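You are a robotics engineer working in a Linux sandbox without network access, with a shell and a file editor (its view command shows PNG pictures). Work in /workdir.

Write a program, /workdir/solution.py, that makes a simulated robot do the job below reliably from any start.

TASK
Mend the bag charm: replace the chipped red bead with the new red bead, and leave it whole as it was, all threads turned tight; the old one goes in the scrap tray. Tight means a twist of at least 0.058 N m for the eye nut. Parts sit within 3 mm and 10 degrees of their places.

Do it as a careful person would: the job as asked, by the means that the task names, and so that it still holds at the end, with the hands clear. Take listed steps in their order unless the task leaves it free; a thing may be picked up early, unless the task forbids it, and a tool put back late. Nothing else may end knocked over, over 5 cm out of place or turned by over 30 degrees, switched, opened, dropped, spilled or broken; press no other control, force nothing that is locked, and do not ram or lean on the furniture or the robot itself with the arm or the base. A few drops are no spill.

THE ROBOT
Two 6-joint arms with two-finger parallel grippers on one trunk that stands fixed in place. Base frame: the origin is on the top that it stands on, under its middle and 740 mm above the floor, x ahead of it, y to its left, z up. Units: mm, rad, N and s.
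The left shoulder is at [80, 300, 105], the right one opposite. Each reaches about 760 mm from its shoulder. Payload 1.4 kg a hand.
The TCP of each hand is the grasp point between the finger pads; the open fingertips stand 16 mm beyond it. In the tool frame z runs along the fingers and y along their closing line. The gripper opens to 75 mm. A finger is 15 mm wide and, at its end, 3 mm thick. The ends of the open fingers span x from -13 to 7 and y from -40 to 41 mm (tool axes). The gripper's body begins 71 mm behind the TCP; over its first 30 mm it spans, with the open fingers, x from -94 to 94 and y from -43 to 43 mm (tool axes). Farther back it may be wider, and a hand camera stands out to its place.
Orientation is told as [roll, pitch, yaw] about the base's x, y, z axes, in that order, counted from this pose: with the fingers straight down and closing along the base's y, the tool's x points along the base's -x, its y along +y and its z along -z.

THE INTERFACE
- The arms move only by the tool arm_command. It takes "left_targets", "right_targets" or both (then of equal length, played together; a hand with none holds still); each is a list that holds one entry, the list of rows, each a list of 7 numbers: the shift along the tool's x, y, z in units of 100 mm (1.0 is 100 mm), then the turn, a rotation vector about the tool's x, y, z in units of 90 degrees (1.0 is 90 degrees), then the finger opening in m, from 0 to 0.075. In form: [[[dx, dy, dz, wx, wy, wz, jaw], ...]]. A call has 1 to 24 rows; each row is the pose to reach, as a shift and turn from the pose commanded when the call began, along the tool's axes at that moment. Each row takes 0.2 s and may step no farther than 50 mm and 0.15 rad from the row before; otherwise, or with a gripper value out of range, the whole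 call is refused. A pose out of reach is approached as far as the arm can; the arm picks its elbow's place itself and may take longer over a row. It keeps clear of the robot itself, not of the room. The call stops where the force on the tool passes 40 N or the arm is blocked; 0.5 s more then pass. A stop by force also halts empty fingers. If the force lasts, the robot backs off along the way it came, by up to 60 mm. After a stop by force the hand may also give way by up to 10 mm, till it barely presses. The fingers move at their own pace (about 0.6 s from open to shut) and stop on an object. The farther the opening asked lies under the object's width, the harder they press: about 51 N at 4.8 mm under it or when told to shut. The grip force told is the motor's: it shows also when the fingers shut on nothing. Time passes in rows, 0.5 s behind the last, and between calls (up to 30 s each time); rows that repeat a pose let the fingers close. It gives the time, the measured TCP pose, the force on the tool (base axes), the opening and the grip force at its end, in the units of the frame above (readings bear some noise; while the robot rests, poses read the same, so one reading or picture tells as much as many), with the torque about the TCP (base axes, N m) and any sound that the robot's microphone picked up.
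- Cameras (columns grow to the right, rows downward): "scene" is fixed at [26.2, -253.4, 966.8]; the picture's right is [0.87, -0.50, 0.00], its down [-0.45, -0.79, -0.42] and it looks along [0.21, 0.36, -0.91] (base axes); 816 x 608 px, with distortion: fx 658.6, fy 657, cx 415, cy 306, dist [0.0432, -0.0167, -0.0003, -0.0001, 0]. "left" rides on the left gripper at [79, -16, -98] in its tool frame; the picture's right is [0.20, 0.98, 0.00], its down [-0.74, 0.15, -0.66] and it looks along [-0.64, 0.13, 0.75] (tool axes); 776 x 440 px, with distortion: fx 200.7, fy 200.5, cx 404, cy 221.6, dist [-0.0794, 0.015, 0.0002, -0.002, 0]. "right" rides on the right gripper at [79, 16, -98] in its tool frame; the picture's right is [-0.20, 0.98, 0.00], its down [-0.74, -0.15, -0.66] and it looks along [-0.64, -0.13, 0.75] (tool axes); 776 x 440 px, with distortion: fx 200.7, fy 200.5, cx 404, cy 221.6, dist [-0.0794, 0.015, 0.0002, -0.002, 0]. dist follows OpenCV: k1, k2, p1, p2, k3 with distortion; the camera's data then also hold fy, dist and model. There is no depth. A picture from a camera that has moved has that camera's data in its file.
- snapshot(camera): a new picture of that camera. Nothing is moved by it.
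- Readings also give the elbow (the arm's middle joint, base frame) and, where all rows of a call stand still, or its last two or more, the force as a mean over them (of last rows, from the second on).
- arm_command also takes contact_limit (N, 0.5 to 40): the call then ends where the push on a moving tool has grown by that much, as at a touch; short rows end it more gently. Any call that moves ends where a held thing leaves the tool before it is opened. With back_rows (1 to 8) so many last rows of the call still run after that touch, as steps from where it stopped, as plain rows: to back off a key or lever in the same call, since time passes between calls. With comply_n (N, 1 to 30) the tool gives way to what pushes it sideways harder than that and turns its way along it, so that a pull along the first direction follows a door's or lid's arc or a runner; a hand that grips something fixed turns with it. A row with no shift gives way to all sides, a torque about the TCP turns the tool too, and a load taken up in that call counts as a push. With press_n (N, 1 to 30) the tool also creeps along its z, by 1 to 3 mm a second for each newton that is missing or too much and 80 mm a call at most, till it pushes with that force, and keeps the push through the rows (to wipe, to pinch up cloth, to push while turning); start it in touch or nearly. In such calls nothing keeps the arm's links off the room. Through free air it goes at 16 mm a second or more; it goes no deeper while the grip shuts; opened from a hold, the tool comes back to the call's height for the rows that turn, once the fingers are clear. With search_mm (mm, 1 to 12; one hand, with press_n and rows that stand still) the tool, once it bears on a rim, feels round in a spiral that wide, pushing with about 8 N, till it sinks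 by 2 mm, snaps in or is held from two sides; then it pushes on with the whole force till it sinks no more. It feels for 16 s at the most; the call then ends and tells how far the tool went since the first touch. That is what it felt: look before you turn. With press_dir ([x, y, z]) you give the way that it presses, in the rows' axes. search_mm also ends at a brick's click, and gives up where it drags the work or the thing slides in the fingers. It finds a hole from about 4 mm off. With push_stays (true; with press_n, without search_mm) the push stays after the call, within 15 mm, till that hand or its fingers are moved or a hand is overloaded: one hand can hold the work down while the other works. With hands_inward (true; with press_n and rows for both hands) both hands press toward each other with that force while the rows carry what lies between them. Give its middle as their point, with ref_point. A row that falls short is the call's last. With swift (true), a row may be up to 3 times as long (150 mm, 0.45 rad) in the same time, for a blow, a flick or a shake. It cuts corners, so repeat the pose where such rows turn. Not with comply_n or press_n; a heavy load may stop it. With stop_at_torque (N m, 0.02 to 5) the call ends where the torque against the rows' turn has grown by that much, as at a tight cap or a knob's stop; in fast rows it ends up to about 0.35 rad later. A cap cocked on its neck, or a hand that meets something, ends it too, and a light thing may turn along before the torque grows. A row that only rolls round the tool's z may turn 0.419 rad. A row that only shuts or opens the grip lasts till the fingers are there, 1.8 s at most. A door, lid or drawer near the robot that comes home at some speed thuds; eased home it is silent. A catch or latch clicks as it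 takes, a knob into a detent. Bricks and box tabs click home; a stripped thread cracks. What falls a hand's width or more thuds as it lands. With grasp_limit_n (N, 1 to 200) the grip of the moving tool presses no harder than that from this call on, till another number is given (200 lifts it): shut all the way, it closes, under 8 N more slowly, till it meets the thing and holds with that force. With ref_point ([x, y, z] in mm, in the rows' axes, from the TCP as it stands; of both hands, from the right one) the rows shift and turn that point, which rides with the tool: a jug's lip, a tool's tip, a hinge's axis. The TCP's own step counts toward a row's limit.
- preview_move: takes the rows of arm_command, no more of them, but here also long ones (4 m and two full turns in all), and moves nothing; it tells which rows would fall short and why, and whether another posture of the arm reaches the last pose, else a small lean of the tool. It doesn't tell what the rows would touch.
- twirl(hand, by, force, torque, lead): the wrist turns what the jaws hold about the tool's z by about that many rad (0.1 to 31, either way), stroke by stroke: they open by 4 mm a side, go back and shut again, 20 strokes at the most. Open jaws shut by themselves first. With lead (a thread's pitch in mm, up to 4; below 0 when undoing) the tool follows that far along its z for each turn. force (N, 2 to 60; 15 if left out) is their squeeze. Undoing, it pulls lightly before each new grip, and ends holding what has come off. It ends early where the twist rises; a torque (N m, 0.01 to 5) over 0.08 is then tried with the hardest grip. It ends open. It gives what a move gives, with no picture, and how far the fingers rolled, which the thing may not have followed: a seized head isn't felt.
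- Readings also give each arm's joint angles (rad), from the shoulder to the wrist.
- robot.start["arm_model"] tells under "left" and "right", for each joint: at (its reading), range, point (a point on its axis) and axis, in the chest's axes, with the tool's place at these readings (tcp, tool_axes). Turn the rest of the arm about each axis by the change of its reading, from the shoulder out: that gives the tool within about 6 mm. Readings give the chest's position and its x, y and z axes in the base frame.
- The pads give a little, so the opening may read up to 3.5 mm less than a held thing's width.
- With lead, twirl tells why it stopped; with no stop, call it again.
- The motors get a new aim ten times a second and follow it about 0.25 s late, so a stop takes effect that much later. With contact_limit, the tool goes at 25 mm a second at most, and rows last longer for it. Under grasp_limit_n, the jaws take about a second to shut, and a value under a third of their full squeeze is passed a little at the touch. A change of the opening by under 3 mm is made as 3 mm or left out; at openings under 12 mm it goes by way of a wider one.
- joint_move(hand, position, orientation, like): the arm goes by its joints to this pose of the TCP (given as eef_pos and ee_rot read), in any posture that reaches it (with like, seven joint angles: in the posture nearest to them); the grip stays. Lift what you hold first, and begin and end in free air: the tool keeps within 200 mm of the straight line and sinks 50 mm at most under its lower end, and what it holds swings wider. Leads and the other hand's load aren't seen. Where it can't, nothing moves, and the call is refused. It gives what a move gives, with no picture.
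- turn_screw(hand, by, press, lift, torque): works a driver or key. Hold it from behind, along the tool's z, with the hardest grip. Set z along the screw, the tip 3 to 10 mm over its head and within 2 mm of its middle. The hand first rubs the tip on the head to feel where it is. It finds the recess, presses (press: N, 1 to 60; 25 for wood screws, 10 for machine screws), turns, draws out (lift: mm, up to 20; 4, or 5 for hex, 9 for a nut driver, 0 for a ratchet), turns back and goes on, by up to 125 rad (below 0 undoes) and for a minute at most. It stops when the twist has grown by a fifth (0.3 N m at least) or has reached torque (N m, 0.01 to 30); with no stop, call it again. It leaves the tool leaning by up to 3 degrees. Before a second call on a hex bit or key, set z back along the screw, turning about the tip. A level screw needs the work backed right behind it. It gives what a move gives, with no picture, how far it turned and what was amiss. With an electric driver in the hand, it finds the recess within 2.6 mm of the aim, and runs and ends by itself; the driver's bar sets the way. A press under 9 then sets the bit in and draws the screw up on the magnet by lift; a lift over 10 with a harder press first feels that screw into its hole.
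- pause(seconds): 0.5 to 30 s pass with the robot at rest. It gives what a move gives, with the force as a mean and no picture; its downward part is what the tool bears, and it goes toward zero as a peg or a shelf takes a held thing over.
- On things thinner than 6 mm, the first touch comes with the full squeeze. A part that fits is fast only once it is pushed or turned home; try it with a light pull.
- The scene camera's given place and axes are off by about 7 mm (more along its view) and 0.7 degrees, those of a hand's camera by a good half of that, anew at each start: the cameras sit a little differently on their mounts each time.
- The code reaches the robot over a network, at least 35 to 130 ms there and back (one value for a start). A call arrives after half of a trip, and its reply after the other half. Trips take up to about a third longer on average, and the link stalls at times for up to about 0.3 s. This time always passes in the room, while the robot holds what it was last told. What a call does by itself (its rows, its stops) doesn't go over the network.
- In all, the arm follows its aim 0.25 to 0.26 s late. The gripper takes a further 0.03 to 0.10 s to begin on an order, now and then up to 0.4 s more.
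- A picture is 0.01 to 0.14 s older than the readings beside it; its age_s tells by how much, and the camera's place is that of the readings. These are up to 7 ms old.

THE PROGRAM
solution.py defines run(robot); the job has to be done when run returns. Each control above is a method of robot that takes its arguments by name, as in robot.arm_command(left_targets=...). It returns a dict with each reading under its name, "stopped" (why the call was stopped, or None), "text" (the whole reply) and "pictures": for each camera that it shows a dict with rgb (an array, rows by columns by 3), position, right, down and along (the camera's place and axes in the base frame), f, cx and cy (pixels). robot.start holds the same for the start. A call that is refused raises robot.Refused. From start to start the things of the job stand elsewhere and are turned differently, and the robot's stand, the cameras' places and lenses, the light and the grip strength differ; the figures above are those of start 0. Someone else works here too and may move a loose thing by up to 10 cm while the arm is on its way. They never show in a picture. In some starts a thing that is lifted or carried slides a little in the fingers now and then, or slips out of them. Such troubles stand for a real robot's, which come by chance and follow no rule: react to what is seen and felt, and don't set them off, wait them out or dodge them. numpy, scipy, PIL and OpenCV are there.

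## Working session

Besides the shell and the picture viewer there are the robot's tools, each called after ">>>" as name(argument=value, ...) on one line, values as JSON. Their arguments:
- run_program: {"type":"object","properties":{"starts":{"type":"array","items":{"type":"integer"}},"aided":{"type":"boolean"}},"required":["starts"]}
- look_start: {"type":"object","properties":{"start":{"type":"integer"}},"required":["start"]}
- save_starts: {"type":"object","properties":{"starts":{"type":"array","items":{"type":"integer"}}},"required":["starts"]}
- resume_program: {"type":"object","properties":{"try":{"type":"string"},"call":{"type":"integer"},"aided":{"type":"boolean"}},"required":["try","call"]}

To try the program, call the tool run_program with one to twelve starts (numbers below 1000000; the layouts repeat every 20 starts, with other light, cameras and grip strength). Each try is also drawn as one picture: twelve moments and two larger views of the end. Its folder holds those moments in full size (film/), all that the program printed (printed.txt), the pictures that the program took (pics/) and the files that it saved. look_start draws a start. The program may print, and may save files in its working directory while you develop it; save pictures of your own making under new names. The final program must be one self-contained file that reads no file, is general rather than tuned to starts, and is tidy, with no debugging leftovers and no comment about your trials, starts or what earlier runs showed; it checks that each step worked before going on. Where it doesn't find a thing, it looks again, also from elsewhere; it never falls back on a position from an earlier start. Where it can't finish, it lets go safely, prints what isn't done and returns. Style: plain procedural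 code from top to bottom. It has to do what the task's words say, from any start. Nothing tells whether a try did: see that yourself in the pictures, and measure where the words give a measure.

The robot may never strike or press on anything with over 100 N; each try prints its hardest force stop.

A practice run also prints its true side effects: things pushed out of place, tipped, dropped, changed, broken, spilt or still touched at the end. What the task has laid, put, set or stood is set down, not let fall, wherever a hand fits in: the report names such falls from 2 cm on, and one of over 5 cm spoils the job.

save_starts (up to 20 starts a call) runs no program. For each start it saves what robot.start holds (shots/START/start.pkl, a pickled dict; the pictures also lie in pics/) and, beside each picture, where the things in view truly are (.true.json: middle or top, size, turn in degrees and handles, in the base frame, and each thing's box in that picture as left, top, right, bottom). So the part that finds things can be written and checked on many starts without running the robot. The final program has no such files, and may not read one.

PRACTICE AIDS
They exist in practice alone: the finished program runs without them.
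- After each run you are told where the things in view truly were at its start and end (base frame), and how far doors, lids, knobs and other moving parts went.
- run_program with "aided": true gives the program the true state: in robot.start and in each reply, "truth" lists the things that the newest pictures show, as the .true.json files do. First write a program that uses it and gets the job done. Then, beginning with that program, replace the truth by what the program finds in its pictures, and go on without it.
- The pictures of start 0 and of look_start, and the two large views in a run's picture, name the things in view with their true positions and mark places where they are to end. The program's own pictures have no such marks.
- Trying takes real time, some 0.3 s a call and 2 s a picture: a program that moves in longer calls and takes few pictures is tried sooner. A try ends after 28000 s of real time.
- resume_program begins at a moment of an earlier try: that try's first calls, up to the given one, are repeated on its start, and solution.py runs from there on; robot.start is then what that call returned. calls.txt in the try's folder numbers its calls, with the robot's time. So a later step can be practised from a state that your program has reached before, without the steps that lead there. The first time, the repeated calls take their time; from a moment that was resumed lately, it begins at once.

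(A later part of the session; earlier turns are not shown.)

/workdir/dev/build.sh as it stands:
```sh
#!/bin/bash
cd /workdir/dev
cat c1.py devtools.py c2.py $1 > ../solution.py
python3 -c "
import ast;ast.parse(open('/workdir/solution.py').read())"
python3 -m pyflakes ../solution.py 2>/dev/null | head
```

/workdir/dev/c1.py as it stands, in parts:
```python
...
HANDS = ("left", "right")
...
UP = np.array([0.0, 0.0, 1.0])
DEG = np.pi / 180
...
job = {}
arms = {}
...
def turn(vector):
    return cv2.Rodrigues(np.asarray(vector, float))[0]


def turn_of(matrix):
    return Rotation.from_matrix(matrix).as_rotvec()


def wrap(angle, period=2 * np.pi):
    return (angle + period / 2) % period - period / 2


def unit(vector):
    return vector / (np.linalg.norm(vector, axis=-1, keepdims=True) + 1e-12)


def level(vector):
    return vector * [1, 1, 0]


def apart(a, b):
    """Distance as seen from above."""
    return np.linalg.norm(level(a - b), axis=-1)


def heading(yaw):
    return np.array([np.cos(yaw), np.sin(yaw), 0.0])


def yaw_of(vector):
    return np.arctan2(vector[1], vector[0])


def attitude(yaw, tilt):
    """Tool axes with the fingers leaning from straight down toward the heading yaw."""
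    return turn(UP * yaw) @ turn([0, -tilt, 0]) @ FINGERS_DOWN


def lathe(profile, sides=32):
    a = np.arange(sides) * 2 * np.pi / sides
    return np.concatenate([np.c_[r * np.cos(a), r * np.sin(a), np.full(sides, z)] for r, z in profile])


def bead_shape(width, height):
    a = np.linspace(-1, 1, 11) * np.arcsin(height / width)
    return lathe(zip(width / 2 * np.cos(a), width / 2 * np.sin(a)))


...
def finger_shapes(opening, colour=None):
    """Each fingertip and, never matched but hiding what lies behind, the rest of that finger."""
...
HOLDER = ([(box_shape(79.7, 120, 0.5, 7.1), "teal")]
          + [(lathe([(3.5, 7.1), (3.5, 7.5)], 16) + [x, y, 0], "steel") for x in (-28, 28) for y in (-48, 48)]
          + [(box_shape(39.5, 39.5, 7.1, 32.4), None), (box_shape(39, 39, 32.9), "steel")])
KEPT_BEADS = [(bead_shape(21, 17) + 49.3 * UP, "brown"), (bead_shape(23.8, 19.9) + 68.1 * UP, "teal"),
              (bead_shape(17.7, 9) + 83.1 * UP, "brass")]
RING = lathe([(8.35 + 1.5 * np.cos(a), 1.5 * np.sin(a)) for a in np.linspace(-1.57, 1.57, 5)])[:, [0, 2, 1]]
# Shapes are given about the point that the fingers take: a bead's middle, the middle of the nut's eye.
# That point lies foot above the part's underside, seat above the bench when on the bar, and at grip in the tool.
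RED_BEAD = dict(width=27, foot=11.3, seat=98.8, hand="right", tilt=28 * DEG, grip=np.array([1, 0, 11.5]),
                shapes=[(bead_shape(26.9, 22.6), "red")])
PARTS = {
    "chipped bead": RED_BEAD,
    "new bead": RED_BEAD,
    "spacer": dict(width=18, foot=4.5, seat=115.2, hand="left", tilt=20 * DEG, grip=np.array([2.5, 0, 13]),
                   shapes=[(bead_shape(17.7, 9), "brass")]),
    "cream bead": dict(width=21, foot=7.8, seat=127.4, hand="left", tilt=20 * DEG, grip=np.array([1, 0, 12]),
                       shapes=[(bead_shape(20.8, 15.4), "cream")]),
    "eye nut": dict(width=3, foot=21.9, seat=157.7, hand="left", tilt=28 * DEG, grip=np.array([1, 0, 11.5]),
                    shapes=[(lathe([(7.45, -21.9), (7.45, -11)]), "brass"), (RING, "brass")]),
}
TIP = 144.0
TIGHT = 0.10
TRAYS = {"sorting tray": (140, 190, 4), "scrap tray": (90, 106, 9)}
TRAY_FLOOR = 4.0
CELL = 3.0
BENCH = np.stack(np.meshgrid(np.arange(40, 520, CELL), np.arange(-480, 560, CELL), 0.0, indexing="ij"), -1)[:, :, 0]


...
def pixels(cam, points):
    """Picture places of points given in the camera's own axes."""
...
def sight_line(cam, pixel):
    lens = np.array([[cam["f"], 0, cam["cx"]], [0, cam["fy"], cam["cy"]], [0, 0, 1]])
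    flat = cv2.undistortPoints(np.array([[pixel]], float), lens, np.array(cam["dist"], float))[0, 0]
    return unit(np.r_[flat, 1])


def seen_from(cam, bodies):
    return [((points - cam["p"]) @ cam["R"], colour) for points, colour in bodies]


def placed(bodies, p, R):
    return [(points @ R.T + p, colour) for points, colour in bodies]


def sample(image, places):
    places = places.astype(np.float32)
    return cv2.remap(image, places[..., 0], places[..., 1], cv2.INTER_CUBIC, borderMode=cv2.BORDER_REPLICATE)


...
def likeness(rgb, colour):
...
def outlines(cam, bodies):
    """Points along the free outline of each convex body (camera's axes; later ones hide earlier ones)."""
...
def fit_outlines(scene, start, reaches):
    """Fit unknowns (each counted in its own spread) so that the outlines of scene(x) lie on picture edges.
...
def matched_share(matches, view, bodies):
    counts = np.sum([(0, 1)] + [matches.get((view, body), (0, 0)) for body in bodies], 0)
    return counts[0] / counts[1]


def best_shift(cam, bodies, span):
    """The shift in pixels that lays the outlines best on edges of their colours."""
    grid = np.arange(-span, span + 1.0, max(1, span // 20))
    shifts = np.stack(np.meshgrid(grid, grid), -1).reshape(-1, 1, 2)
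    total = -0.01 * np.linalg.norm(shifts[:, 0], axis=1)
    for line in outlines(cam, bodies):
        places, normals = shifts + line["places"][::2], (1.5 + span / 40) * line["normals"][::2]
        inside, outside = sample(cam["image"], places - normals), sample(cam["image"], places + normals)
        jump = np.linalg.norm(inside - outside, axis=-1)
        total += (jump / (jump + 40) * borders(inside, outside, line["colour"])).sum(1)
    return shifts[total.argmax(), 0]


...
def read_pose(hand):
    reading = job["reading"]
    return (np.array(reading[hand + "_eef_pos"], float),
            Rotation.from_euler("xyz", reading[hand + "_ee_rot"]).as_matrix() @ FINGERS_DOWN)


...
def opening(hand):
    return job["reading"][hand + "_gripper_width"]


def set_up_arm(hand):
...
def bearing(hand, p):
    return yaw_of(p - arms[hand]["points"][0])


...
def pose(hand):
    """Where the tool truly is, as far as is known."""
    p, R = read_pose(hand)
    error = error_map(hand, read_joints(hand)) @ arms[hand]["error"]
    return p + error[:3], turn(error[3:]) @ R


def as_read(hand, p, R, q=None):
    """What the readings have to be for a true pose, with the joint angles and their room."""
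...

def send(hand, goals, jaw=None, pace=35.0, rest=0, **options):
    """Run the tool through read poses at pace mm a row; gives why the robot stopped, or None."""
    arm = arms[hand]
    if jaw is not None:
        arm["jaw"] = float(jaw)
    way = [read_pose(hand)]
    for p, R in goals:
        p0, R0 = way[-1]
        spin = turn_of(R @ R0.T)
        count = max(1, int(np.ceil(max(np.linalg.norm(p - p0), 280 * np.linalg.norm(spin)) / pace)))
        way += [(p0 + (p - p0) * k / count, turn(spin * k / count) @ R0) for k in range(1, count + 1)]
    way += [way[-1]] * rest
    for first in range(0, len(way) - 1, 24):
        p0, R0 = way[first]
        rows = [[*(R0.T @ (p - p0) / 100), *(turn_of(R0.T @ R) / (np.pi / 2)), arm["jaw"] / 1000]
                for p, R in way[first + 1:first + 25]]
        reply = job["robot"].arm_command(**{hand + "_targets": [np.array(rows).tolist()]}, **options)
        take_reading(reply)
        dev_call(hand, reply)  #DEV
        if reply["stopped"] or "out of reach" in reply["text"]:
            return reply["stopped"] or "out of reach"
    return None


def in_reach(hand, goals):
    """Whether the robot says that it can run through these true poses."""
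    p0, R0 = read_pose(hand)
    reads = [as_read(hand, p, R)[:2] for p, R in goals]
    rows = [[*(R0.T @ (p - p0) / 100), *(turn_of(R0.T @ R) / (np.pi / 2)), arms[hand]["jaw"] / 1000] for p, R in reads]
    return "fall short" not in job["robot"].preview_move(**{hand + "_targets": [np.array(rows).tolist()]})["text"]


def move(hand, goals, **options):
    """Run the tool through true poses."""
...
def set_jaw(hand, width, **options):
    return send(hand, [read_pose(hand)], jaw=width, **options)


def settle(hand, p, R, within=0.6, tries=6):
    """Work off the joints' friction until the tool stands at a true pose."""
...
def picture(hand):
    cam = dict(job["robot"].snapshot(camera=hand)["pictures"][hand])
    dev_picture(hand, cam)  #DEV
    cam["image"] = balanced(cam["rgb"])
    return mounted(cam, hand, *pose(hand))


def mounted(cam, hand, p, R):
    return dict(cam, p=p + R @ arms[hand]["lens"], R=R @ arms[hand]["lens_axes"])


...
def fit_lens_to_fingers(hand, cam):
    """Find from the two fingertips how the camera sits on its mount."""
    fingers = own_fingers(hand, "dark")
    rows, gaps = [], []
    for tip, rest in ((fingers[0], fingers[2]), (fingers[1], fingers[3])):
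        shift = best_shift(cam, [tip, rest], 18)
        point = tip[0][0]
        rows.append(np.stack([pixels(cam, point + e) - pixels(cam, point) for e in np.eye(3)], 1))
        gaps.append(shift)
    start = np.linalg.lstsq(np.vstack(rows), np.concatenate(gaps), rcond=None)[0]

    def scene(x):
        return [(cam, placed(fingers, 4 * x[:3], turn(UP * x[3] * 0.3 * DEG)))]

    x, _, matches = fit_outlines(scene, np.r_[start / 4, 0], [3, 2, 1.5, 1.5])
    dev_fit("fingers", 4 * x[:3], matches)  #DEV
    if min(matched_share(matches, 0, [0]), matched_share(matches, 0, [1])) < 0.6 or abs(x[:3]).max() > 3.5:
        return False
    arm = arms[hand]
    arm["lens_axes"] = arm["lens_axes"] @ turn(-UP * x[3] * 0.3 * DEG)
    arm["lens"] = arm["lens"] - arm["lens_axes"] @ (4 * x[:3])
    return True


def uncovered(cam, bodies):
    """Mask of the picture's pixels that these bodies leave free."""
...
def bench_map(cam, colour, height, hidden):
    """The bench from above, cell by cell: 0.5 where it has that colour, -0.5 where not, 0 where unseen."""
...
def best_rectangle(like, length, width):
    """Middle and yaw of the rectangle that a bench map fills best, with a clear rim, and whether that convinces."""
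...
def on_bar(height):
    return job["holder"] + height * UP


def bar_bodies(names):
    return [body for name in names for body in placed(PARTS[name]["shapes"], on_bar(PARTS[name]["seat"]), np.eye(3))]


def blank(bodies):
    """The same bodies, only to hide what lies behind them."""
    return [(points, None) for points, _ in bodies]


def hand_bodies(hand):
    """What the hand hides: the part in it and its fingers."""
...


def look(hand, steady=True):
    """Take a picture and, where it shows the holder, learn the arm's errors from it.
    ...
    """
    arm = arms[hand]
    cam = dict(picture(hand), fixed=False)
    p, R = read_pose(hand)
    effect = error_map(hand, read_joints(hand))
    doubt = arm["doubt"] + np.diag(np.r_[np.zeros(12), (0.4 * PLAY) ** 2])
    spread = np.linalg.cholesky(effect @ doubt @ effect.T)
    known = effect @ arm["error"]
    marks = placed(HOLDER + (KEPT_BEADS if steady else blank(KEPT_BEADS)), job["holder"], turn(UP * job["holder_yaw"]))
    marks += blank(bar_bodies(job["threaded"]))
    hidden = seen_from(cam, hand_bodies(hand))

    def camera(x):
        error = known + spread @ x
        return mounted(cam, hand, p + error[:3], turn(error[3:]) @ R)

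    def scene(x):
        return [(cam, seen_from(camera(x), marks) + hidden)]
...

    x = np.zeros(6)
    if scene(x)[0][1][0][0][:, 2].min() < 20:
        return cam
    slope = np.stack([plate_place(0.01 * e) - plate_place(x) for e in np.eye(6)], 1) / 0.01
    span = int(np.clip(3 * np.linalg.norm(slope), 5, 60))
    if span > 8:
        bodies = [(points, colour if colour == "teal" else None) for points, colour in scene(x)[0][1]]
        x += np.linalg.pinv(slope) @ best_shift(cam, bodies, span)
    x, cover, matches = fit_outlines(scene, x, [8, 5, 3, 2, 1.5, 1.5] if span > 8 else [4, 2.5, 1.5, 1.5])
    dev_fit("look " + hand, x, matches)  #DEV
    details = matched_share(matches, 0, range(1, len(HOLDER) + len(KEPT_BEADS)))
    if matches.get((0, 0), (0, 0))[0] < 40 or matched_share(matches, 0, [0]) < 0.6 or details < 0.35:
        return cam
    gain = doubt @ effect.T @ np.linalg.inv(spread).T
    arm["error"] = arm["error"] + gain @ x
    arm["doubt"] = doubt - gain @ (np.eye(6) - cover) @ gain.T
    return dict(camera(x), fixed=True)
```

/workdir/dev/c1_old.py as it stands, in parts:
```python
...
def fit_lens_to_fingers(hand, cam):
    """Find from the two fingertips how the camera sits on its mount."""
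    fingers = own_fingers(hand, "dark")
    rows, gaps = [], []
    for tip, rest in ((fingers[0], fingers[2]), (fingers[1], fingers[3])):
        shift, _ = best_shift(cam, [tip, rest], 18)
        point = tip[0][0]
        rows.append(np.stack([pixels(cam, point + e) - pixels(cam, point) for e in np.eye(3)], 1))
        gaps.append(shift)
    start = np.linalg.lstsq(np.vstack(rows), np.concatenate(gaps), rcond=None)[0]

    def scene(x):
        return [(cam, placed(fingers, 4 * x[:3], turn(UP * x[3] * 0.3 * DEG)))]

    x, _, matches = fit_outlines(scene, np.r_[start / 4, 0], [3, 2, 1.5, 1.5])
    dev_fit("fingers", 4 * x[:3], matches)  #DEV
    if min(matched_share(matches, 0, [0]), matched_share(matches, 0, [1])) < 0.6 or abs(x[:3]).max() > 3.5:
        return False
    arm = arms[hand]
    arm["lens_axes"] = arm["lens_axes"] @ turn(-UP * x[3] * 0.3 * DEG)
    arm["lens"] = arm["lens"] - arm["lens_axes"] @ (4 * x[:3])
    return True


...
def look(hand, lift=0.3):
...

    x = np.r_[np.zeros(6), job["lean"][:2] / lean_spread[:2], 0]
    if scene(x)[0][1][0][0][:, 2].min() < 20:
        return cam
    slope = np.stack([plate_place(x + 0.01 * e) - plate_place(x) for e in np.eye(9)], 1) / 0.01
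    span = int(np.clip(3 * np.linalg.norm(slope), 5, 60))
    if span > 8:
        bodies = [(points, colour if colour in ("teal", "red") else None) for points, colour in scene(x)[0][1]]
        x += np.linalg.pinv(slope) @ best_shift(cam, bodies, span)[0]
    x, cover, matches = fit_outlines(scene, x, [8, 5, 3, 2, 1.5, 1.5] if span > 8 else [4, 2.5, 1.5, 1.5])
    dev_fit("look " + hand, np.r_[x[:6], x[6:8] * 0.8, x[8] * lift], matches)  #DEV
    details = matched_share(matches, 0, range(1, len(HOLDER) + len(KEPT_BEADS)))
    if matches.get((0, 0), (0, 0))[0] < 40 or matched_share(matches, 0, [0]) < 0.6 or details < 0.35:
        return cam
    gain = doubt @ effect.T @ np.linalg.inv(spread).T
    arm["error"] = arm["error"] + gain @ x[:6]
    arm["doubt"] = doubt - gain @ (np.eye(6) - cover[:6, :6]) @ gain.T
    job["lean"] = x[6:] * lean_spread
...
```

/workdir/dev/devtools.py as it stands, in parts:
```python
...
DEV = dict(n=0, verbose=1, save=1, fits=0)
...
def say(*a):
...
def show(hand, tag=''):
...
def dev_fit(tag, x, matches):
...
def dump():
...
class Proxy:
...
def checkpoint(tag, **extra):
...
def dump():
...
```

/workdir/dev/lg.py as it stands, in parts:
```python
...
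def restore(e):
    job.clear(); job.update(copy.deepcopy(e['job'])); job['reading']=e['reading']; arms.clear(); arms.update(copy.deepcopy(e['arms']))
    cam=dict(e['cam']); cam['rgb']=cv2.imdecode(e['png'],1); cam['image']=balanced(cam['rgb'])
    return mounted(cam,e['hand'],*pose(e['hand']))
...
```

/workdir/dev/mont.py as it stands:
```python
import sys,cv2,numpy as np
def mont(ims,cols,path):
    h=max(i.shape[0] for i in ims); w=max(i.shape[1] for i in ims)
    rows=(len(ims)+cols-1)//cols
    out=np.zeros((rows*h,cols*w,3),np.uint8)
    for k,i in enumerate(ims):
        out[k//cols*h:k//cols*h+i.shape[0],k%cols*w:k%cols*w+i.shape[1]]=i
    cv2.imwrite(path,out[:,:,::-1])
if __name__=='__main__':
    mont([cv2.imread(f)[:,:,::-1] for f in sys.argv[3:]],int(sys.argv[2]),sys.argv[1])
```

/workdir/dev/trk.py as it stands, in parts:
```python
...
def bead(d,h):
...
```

View /tmp/a.png

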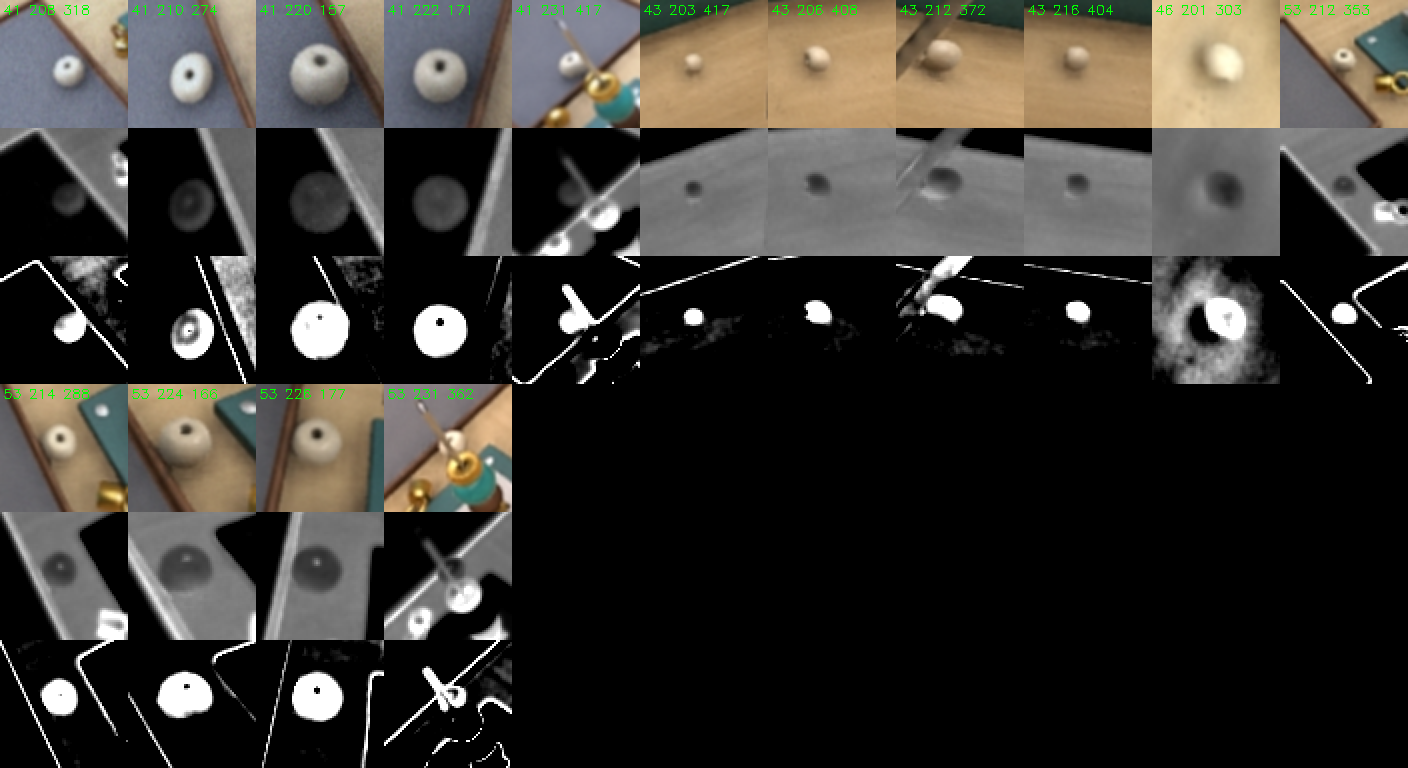

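```bash
cd /workdir/dev; python3 - <<'E'
a=open('c1.py').read()
def rep(old,new,cnt=1):
    global a
    assert a.count(old)>=1,old
    a=a.replace(old,new)
i=a.index('# Shapes are given about'); j=a.index('CELL = 3.0')
a=a[:i]+'''# Shapes are given about the point that the fingers take: a bead's middle, the middle of the nut's eye.
# That point lies foot above the part's underside, seat above the bench when on the bar, and at grip in the tool.
# A part that lies on its side is taken across its girth, waist below that point.
RED_BEAD = dict(width=27, girth=27, waist=0, foot=11.3, seat=98.8, hand="right", tilt=28 * DEG,
                grip=np.array([1, 0, 11.5]), shapes=[(bead_shape(26.9, 22.6), "red")])
PARTS = {
    "chipped bead": RED_BEAD,
    "new bead": RED_BEAD,
    "spacer": dict(width=18, girth=18, waist=0, foot=4.5, seat=115.2, hand="left", tilt=20 * DEG,
                   grip=np.array([2.5, 0, 13]), shapes=[(bead_shape(17.7, 9), "brass")]),
    "cream bead": dict(width=21, girth=21, waist=0, foot=7.8, seat=127.4, hand="left", tilt=20 * DEG,
                       grip=np.array([1, 0, 12]), shapes=[(bead_shape(20.8, 15.4), "cream")]),
    "eye nut": dict(width=3, girth=15, waist=16.5, foot=21.9, seat=157.7, hand="left", tilt=28 * DEG,
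                    grip=np.array([1, 0, 11.5]), shapes=[(lathe([(7.45, -21.9), (7.45, -11)]), "brass"), (RING, "brass")]),
}
TIP = 144.0  # height of the bar's upper end
TIGHT = 0.10  # N m: the 0.058 asked for, with a margin for the wrist's rough sense of torque
LOW_TILT = 38 * DEG  # the most that a hand can lean with its fingertips on the bench
TRAYS = {"sorting tray": (140, 190, 4), "scrap tray": (90, 106, 9)}  # length, width and height of their grey
TRAY_FLOOR = 4.0
'''+a[j:]
rep('''"""The shift in pixels that lays the outlines best on edges of their colours."""''','''"""The shift in pixels that lays the outlines best on edges of their colours, and its score for each point."""''')
rep('''    for line in outlines(cam, bodies):
        places, normals = shifts''','''    lines = outlines(cam, bodies)
    for line in lines:
        places, normals = shifts''')
rep('return shifts[total.argmax(), 0]','return shifts[total.argmax(), 0], total.max() / (1 + sum(len(line["places"]) for line in lines) / 2)')
rep('shift = best_shift(cam, [tip, rest], 18)','shift, _ = best_shift(cam, [tip, rest], 18)')
rep('@ best_shift(cam, bodies, span)\n','@ best_shift(cam, bodies, span)[0]\n')
rep('''        if reply["stopped"] or "out of reach"''','''        check_grip(hand)
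        if reply["stopped"] or "out of reach"''')
rep('''def send(hand, goals''','''def check_grip(hand):
    """Fingers that have closed much further have lost their part."""
    held = arms[hand]["held"]
    if held and opening(hand) < 0.5 * held["width"]:
        arms[hand]["held"] = None
        raise RuntimeError(f"the {held['name']} slipped out of the fingers")
    if held:
        job["last seen"][held["name"]] = held_point(hand)


def held_point(hand):
    p, R = pose(hand)
    return p + R @ arms[hand]["held"]["p"]


def send(hand, goals''')
rep('''def bar_bodies(names):
    return [body for name in names for body in placed(PARTS[name]["shapes"], on_bar(PARTS[name]["seat"]), np.eye(3))]
''','''def threaded_bodies(but=None):
    """The parts that sit on the bar with no hand on them."""
    skipped = [but] + [arm["held"]["name"] for arm in arms.values() if arm["held"]]
    parts = [PARTS[name] for name in job["threaded"] if name not in skipped]
    return [body for part in parts for body in placed(part["shapes"], on_bar(part["seat"]), np.eye(3))]
''')
rep('blank(bar_bodies(job["threaded"]))','blank(threaded_bodies())')
open('c1.py','w').write(a)
E
cat > c2.py <<'E'


def charm_bodies():
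    """The holder's block, the bar and what is on it."""
    standing = HOLDER[-2:] + KEPT_BEADS + [(lathe([(2.5, 33), (2.5, TIP)], 8), None)]
    return placed(standing, job["holder"], turn(UP * job["holder yaw"])) + threaded_bodies()


def see_tray(hand, name, cam):
    """Look for a tray in a picture and note where it stands."""
    length, width, height = TRAYS[name]
    like = bench_map(cam, "grey", height, hand_bodies(hand) + charm_bodies()[2:])
    for other, (middle, _) in job["trays"].items():
        if other != name:
            like[apart(BENCH, middle) < TRAYS[other][0] / 2] = -0.5
    middle, yaw, found = best_rectangle(like, length, width)
    say("TRAY", name, middle - job["holder"], round(yaw / DEG), found)  #DEV
    if found:
        job["trays"][name] = middle, yaw
    return found


def part_bodies(name, cam, p, R):
    """A part's shapes and, for a bead off the bar, the mouth of its hole where that faces the camera."""
    part = PARTS[name]
    facing = unit(cam["p"] - p) @ R[:, 2]
    off_bar = apart(p, job["holder"]) > 8 or p[2] + part["foot"] > TIP + 4
    if name == "eye nut" or abs(facing) < 0.3 or not off_bar:
        return part["shapes"]
    return part["shapes"] + [(lathe([(2.9, np.sign(facing) * (part["foot"] - 0.3))], 16), "hole")]


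def fit_part(name, cam, p, R, spread, hidden, axes=np.eye(3), size_doubt=0.015):
    """Refine a part's pose in a picture. spread: the doubt in mm along, and in degrees about, the given axes.

    Gives the pose and the share of its outline that the picture bears out.
    """
    shapes, hidden = part_bodies(name, cam, p, R), seen_from(cam, blank(hidden))
    spread = np.array(spread) * [1, 1, 1, DEG, DEG, DEG]

    def at(x):
        return p + axes @ (x * spread)[:3], turn(axes @ (x * spread)[3:6]) @ R

    def scene(x):
        middle, frame = at(x[:6])
        return [(cam, seen_from(cam, placed(shapes, middle, frame * (1 + size_doubt * x[6]))) + hidden)]

    def place(x):
        return pixels(cam, (at(x[:6])[0] - cam["p"]) @ cam["R"])

    x = np.zeros(7)
    if ((p - cam["p"]) @ cam["R"])[2] < 40:
        return p, R, 0.0
    slope = np.stack([place(0.01 * e) - place(x) for e in np.eye(7)], 1) / 0.01
    span = int(np.clip(2 * np.linalg.norm(slope), 3, 20))
    x += np.linalg.pinv(slope) @ best_shift(cam, scene(x)[0][1], span)[0]
    x, _, matches = fit_outlines(scene, x, [4, 3, 2, 1.5, 1.5])
    dev_fit(name, np.r_[x[:6] * spread / [1, 1, 1, DEG, DEG, DEG], x[6] * size_doubt * 100], matches)  #DEV
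    enough = sum(matched for matched, _ in matches.values()) >= 15
    return *at(x[:6]), enough * matched_share(matches, 0, range(len(shapes)))


def stands_out(name, cam, p, R, hidden):
    """How much more of the part's colour the picture has within its outline than just round it."""
    shapes = placed(PARTS[name]["shapes"], p, R)
    like, free = likeness(cam["image"], shapes[0][1]), uncovered(cam, hidden)
    whole = 1 - uncovered(cam, shapes)
    inside = free * (1 - uncovered(cam, shapes[:1]))
    around = free * (cv2.dilate(whole, np.ones((11, 11))) - cv2.dilate(whole, np.ones((5, 5))))
    return (like * inside).sum() / (inside.sum() + 1) - (like * around).sum() / (around.sum() + 1)


def ring_yaw(cam, middle):
    """Which way the plane of the upright nut's eye runs."""
    brass = cv2.GaussianBlur(likeness(cam["image"], "brass"), (0, 0), 0.8)
    a = np.linspace(-0.6, np.pi + 0.6, 30)[:, None]
    shifts = np.stack(np.mgrid[-3:4, -3:4], -1).reshape(-1, 1, 2)

    def score(yaw):
        points = middle + 8.35 * (np.cos(a) * heading(yaw) + np.sin(a) * UP)
        places = pixels(cam, (points - cam["p"]) @ cam["R"])
        length = np.linalg.norm(np.gradient(places, axis=0), axis=1)
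        return ((sample(brass, places + shifts) - 0.4) @ length).max()

    return max(np.arange(0, 180, 6) * DEG, key=score)


def upright(R):
    return R[2, 2] > np.cos(18 * DEG)


def depth_below(name, R):
    """How far a part reaches below its grip point when it is turned like this."""
    return -min((points @ R[2]).min() for points, _ in PARTS[name]["shapes"])


def resting(name, R, cam, ray):
    """Where a part rests that is turned like this and whose waist is seen along this ray."""
    waist = -PARTS[name]["waist"] * R[:, 2]
    height = TRAY_FLOOR + depth_below(name, R) + waist[2]
    return cam["p"] + ray * (height - cam["p"][2]) / ray[2] - waist


def patches(cam, name, hidden):
    """Sight lines to the patches on the bench that have the part's colour and about its size."""
    points, colour = PARTS[name]["shapes"][0]
    area = 0.8 * np.ptp(points[:, 0]) * np.ptp(points[:, 2])
    like = likeness(cam["image"], colour) * uncovered(cam, hidden)
    rays = []
    for least in (0.5, 0.9):
        mask = cv2.morphologyEx(np.uint8(like > least), cv2.MORPH_OPEN, np.ones((3, 3)))
        _, _, stats, middles = cv2.connectedComponentsWithStats(mask)
        for count, middle in zip(stats[1:, cv2.CC_STAT_AREA], middles[1:]):
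            own = sight_line(cam, middle)
            ray = cam["R"] @ own
            if count < 12 or ray[2] > -0.25 or any(np.linalg.norm(ray - other) < 0.025 for other in rays):
                continue
            place = resting(name, np.eye(3), cam, ray)
            size = count * (np.linalg.norm(place - cam["p"]) / cam["f"]) ** 2 * own[2] ** 3
            if 0.3 < size / area < 3.5 and place[0] < job["holder"][0] + 245:
                rays.append(ray)
    return rays


def fit_any_way(name, cam, ray, hidden):
    """The pose, standing or lying, that best explains a patch, and the share of its outline that is borne out."""
    p = resting(name, np.eye(3), cam, ray)
    R = turn(UP * ring_yaw(cam, p)) if name == "eye nut" else np.eye(3)
    standing = fit_part(name, cam, p, R, [5, 5, 2.5, 1, 1, 25], hidden)
    if standing[2] > 0.85:
        return standing
    leans, rolls = ((90,), (-35, 0, 35)) if name == "eye nut" else ((30, 50, 70, 90), (0,))
    ways = [Rotation.from_euler("ZXZ", (yaw, lean, roll), degrees=True).as_matrix()
            for yaw in range(0, 360, 20) for lean in leans for roll in rolls]
    screens = seen_from(cam, blank(hidden))

    def promise(R):
        p = resting(name, R, cam, ray)
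        return -best_shift(cam, seen_from(cam, placed(part_bodies(name, cam, p, R), p, R)) + screens, 7)[1]

    fits = [fit_part(name, cam, resting(name, R, cam, ray), R, [4, 4, 2.5, 10, 10, 10], hidden)
            for R in sorted(ways, key=promise)[:5]]
    p, R, share = max(fits, key=lambda fit: fit[2])
    if name != "eye nut" and R[2, 2] < 0:
        R = R * [1, -1, -1]
    return (p, R, share) if share > standing[2] + 0.08 and not upright(R) else standing


def see_loose(hand, name, cam):
    """Look for a part on the bench or in a tray, near its known place if it has one, and note how it rests."""
    hidden = hand_bodies(hand)
    others = [body for other, (p, R) in job["loose"].items() if other != name
              for body in placed(PARTS[other]["shapes"], p, 1.15 * R)]
    least = 0.3 if name == "chipped bead" else 0.55
    last = job["last seen"].get(name, job["holder"])
    fits = []
    if name in job["loose"]:
        p, R = job["loose"][name]
        if name == "eye nut" and upright(R):
            R = turn(UP * ring_yaw(cam, p))
        fits.append(fit_part(name, cam, p, R, [3, 3, 1.2] + ([1, 1, 15] if upright(R) else [6, 6, 6]), hidden))
    if not fits or fits[0][2] < least + 0.15:
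        places = [(resting(name, np.eye(3), cam, ray), ray) for ray in patches(cam, name, hidden + others + charm_bodies())]
        places = [(apart(p, last), ray) for p, ray in places if all(apart(p, wrong) > 15 for wrong in job["ruled out"])]
        fits += [fit_any_way(name, cam, ray, hidden) for way, ray in sorted(places, key=lambda place: place[0])[:4]
                 if way < 130 or name not in job["loose"]]
    for p, R, share in sorted(fits, key=lambda fit: -fit[2]):
        say("CAND", name, p - job["holder"], R[:, 2], round(share, 2), round(stands_out(name, cam, p, R, hidden), 2))  #DEV
        if share > least and stands_out(name, cam, p, R, hidden) > 0.25:
            job["loose"][name], job["last seen"][name] = (p, R), p
            say("LOOSE", name, p - job["holder"], R[:, 2], round(share, 2))  #DEV
            return True
    return False


def see_held(hand, cam):
    """Note how the part sits in the fingers, in which it may have slid or swung."""
    held = arms[hand]["held"]
    p, R = pose(hand)
    fingers, axes = placed(finger_shapes(opening(hand)), p, R), turn(UP * hand_yaw(hand))

    def fit(swung, spread):
        frame = turn(R[:, 1] * swung * DEG) @ R @ held["R"]
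        return fit_part(held["name"], cam, p + R @ held["p"], frame, spread, fingers, axes, 0.06)

    middle, frame, share = fit(0, [2, 0.5, 3, 1, 2, 1])
    if share < 0.65 and held["name"] != "chipped bead":
        other = max((fit(swung, [3, 0.5, 5, 1, 6, 1]) for swung in (0, -18, 18, -36, 36)), key=lambda found: found[2])
        if other[2] > share + 0.15:
            middle, frame, share = other
    if share > 0.5:
        held.update(p=R.T @ (middle - p), R=R.T @ frame)
    say("HELD", held["name"], held["p"], (R @ held["R"])[:2, 2] / DEG, round(share, 2), opening(hand))  #DEV


def see_nut(cam):
    """Note the height of the nut on the bar and which way its eye is turned."""
    p = on_bar(job["nut height"])
    R = turn(UP * ring_yaw(cam, p))
    p, R, share = fit_part("eye nut", cam, p, R, [0.5, 0.5, 1.5, 1.5, 1.5, 8], hand_bodies("left"))
    if share > 0.4:
        job["nut height"], job["nut yaw"] = p[2], yaw_of(R[:, 0])
    say("NUT z %.2f yaw %.0f share %.2f" % (p[2], yaw_of(R[:, 0]) / DEG, share))  #DEV
    return share > 0.4


def bar_rise(hand, cam):
    """How far the bar has come up out of its socket."""
    beads = placed(KEPT_BEADS, job["holder"], np.eye(3)) + threaded_bodies()
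    hidden = seen_from(cam, hand_bodies(hand))

    def scene(x):
        return [(cam, seen_from(cam, placed(beads, x * [0.8, 0.8, 5], np.eye(3))) + hidden)]

    fits = [fit_outlines(scene, [0, 0, start], [5, 3, 2, 1.5]) for start in (0, 1, 2)]
    x, _, matches = max(fits, key=lambda fit: matched_share(fit[2], 0, range(len(beads))))
    say("RISE", x * [0.8, 0.8, 5], round(matched_share(matches, 0, range(len(beads))), 2))  #DEV
    return 5 * x[2]


# ---------------------------------------------------------------- moving about

# Boxes round the fingertips, the fingers, the gripper's body and its camera: lower and upper corners, tool axes.
HAND_BOXES = np.array([[(-17, -24, 0), (9, 24, 16)], [(-36, -32, -20), (14, 32, 0)], [(-56, -43, -71), (22, 43, -20)],
                       [(-94, -43, -110), (94, 43, -71)], [(55, -42, -125), (105, 42, -75)]], float)


def clearance(hand, p, R):
    """The least distance from the hand, and what it holds, to the charm."""
    top = TIP + 24 * ("eye nut" in job["threaded"])
    core = (np.array([on_bar(z) for z in np.linspace(10, top - 12, 15)]) - p) @ R
    gaps = np.maximum(HAND_BOXES[:, :1] - core, core - HAND_BOXES[:, 1:]).clip(0)
    least = np.linalg.norm(gaps, axis=2).min()
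    held = arms[hand]["held"]
    if held:
        foot = held["p"] - held["R"][:, 2] * (PARTS[held["name"]]["foot"] - 10)
        least = min(least, np.linalg.norm(core - foot, axis=1).min() - 10)
    return least - 12


def passable(hand, p, R):
    """The pose, raised until it is clear of the charm and leant outward as far as the wrist needs."""
    outward = np.cross(heading(bearing(hand, p)), UP)
    for _ in range(15):
        while clearance(hand, p, R) < 9:
            p = p + 3 * UP
        if as_read(hand, p, R)[3] > 1 * DEG:
            break
        R = turn(outward * 3 * DEG) @ R
    return p, R


def travel(hand, p, R, **options):
    """Go to a pose: up, across and down, over the charm and what lies on the bench."""
    for _ in range(3):
        p0, R0 = pose(hand)
        spin = turn_of(R @ R0.T)
        way = []
        for share in np.linspace(0, 1, 2 + int(max(apart(p, p0), 200 * np.linalg.norm(spin)) / 25)):
            at = p0 + (p - p0) * share
            way.append(passable(hand, level(at) + max(at[2], 80) * UP, turn(spin * share) @ R0))
        heights = [at[2] for at, _ in way]
        goals = [(level(at) + max(heights[max(k - 1, 0):k + 2]) * UP, axes) for k, (at, axes) in enumerate(way)]
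        why = move(hand, goals + [(p, R)], rest=1, **options)
        if np.linalg.norm(pose(hand)[0] - p) < 12:
            return
        say("TRAVEL SHORT", why, pose(hand)[0] - p)  #DEV
    raise RuntimeError(f"the {hand} hand cannot get where it has to go ({why})")


def rest(hand):
    side = 1 if hand == "left" else -1
    place = np.array([300, side * 380, 150.0])
    if np.linalg.norm(pose(hand)[0] - place) > 15:
        travel(hand, place, attitude(-side * 10 * DEG, 16 * DEG))


def make_room(hand):
    rest("right" if hand == "left" else "left")


def rise(hand, by, pace=12):
    p, R = pose(hand)
    move(hand, [(p + by * UP, R)], pace=pace)


def hand_yaw(hand):
    return yaw_of(np.cross(pose(hand)[1][:, 1], UP))


def grip_pose(name, point, yaw):
    R = attitude(yaw, PARTS[name]["tilt"])
    return point - R @ PARTS[name]["grip"], R


def upright_tilt(hand):
    """The hand's tilt at which the held part stands upright."""
    axis = arms[hand]["held"]["R"][:, 2]
    return np.arctan2(-axis[0], -axis[2])


def carry_pose(hand, point, yaw):
    """The pose in which the held part stands upright at a point."""
    held = arms[hand]["held"]
    R = attitude(yaw, upright_tilt(hand))
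    R = turn(np.cross(R @ held["R"][:, 2], UP)) @ R
    return point - R @ held["p"], R


def obstacles(name):
    """Points along what a fingertip could land on: the holder's plate, the trays' rims and the other parts."""
    edge = np.linspace(-0.5, 0.5, 30)
    square = np.concatenate([np.c_[u, v, 0 * edge] for side in (-0.5, 0.5)
                             for u, v in ((edge, side + 0 * edge), (side + 0 * edge, edge))])
    frames = [(job["holder"], job["holder yaw"], (80, 120, 0))] + [(*at, TRAYS[tray]) for tray, at in job["trays"].items()]
    points = [middle + (square * size) @ turn(UP * yaw).T for middle, yaw, size in frames]
    points += [p + lathe([(PARTS[other]["girth"] / 2, 0)], 16) for other, (p, _) in job["loose"].items() if other != name]
    return np.concatenate(points)


def best_attitude(hand, name, point, grip, wishes):
    """Of some (cost, yaw, tilt) for work at a point on the bench, the cheapest that is clear and within reach.

    The headings that have been tried in vain count as dearer.
    """
    around = obstacles(name) - point

    def goals(yaw, tilt):
        R = attitude(yaw, tilt)
        return [(point - R @ grip + z * UP, R) for z in (55, -5)]

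    def cost(wish):
        price, yaw, tilt = wish
        crowding = (abs(around @ turn(UP * yaw))[:, :2] < [11, PARTS[name]["girth"] / 2 + 13]).all(1).sum()
        return (price + max(0, abs(yaw - bearing(hand, point)) - 40 * DEG) + 0.2 * crowding
                + 0.15 * max(0, 20 - clearance(hand, *goals(yaw, tilt)[1]))
                + sum(max(0, 1 - abs(yaw - tried) / (40 * DEG)) for tried in job["tried in vain"]))

    for _, yaw, tilt in sorted(wishes, key=cost):
        poses = goals(yaw, tilt)
        if all(clearance(hand, *goal) > -4 and as_read(hand, *goal)[3] > 4 * DEG for goal in poses) and in_reach(hand, poses):
            job["heading"] = yaw
            return attitude(yaw, tilt)
    raise RuntimeError(f"the {hand} hand cannot reach the place of the {name}")


def headings(hand, point):
    return bearing(hand, point) + np.arange(-96, 97, 8) * DEG


def facing_cost(yaw, point):
    """A hand that faces the holder keeps it in view."""
    return 0.5 * abs(wrap(yaw - yaw_of(job["holder"] - point)))


def plan_grip(hand, name):
    """The hand's attitude for taking a loose part: a lying one so that tilting the hand will stand it up."""
    part, (p, R) = PARTS[name], job["loose"][name]
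    if upright(R):
        wishes = [(3 * more + (4 * abs(wrap(yaw - yaw_of(R[:, 0]), np.pi)) if name == "eye nut" else facing_cost(yaw, p)),
                   yaw, part["tilt"] + more) for yaw in headings(hand, p) for more in (0, 10 * DEG)]
        return best_attitude(hand, name, p, part["grip"], wishes)
    wishes = []
    for yaw in headings(hand, p):
        ahead, aside, up = R[:, 2] @ turn(UP * yaw)
        for tilt in np.linspace(-LOW_TILT, LOW_TILT, 11):
            needed = tilt + np.arctan2(ahead, up)
            left_over = max(0, abs(needed if name == "eye nut" else wrap(needed, np.pi)) - LOW_TILT)
            wishes.append((3 * left_over + 6 * abs(aside) + 0.3 * abs(tilt - 10 * DEG), yaw, tilt))
    return best_attitude(hand, name, taken_at(name)[0], taken_at(name)[1], wishes)


def taken_at(name):
    """The point at which a loose part is taken, its place in the tool, and the part's width there."""
    part, (p, R) = PARTS[name], job["loose"][name]
    if upright(R):
        return p, part["grip"], part["width"]
    return p - part["waist"] * R[:, 2], np.array([1, 0, 12.5]), part["girth"]


def wide(name):
    """An opening that passes round the part."""
    return 35 if name == "eye nut" else PARTS[name]["width"] + 14


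def shut_on(hand, name, point, R=np.eye(3), width=None):
    """Shut the fingers on a part that has this pose; true if they hold it."""
    width = width or PARTS[name]["width"]
    set_jaw(hand, 0)
    if opening(hand) > width + 2:
        show(hand, "slow shut")  #DEV
        send(hand, [read_pose(hand)], rest=2)
    show(hand, "shut " + name)  #DEV
    if not max(1.3, width - (7 if name == "chipped bead" else 4.2)) < opening(hand) < width + 2:
        set_jaw(hand, wide(name))
        return False
    p, axes = pose(hand)
    if name == "eye nut" and upright(R):
        R = turn(UP * hand_yaw(hand))
    if name != "eye nut" and R[:, 2] @ axes[:, 2] > 0:
        R = R * [1, -1, -1]
    arms[hand]["held"] = dict(name=name, p=axes.T @ (point - p) * [1, 0, 1], R=axes.T @ R, width=opening(hand),
                              straight=upright(R))
    return True


def let_go(hand):
    name = arms[hand]["held"]["name"]
    arms[hand]["held"] = None
    set_jaw(hand, wide(name))


def lower_to_touch(hand, depth):
    """Go down in short steps, by depth at most, until the hand is borne; then ease off again."""
    heights = [pose(hand)[0][2]]
    aim, R = pose(hand)
    while heights[0] - heights[-1] < depth and len(heights) < depth:
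        if move(hand, [(level(aim) + (heights[-1] - 2) * UP, R)]) == "out of reach":
            break
        heights.append(pose(hand)[0][2])
        if len(heights) > 3 and heights[-4] - heights[-1] < 2:
            say("TOUCH", np.array(heights), job["reading"][hand + "_ft_force"])  #DEV
            move(hand, [(pose(hand)[0] + 4 * UP, R)])
            return
    raise RuntimeError(f"the {hand} hand finds nothing to set its part on")


# ---------------------------------------------------------------- work on the bench

def survey():
    """Set up both cameras, and find the holder, the trays and the new bead."""
    views = [(265, 270, 35), (230, 250, 50), (300, 300, 45), (240, 330, 20), (330, 250, 65)]
    holder_known = False
    for hand, side, tray in zip(HANDS, (1, -1), TRAYS):
        lens_known = False
        for x, y, yaw in views:
            move(hand, [(np.array([x, side * y, 170.0]), attitude(-side * yaw * DEG, 14 * DEG))], rest=1)
            cam = picture(hand)
            lens_known = lens_known or fit_lens_to_fingers(hand, cam)
            if not lens_known:
                continue
            if not holder_known:
                like = bench_map(mounted(cam, hand, *pose(hand)), "teal", 7, hand_bodies(hand))
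                job["holder"], job["holder yaw"], _ = best_rectangle(like, 80, 120)
            cam = look(hand)
            holder_known = holder_known or cam["fixed"]
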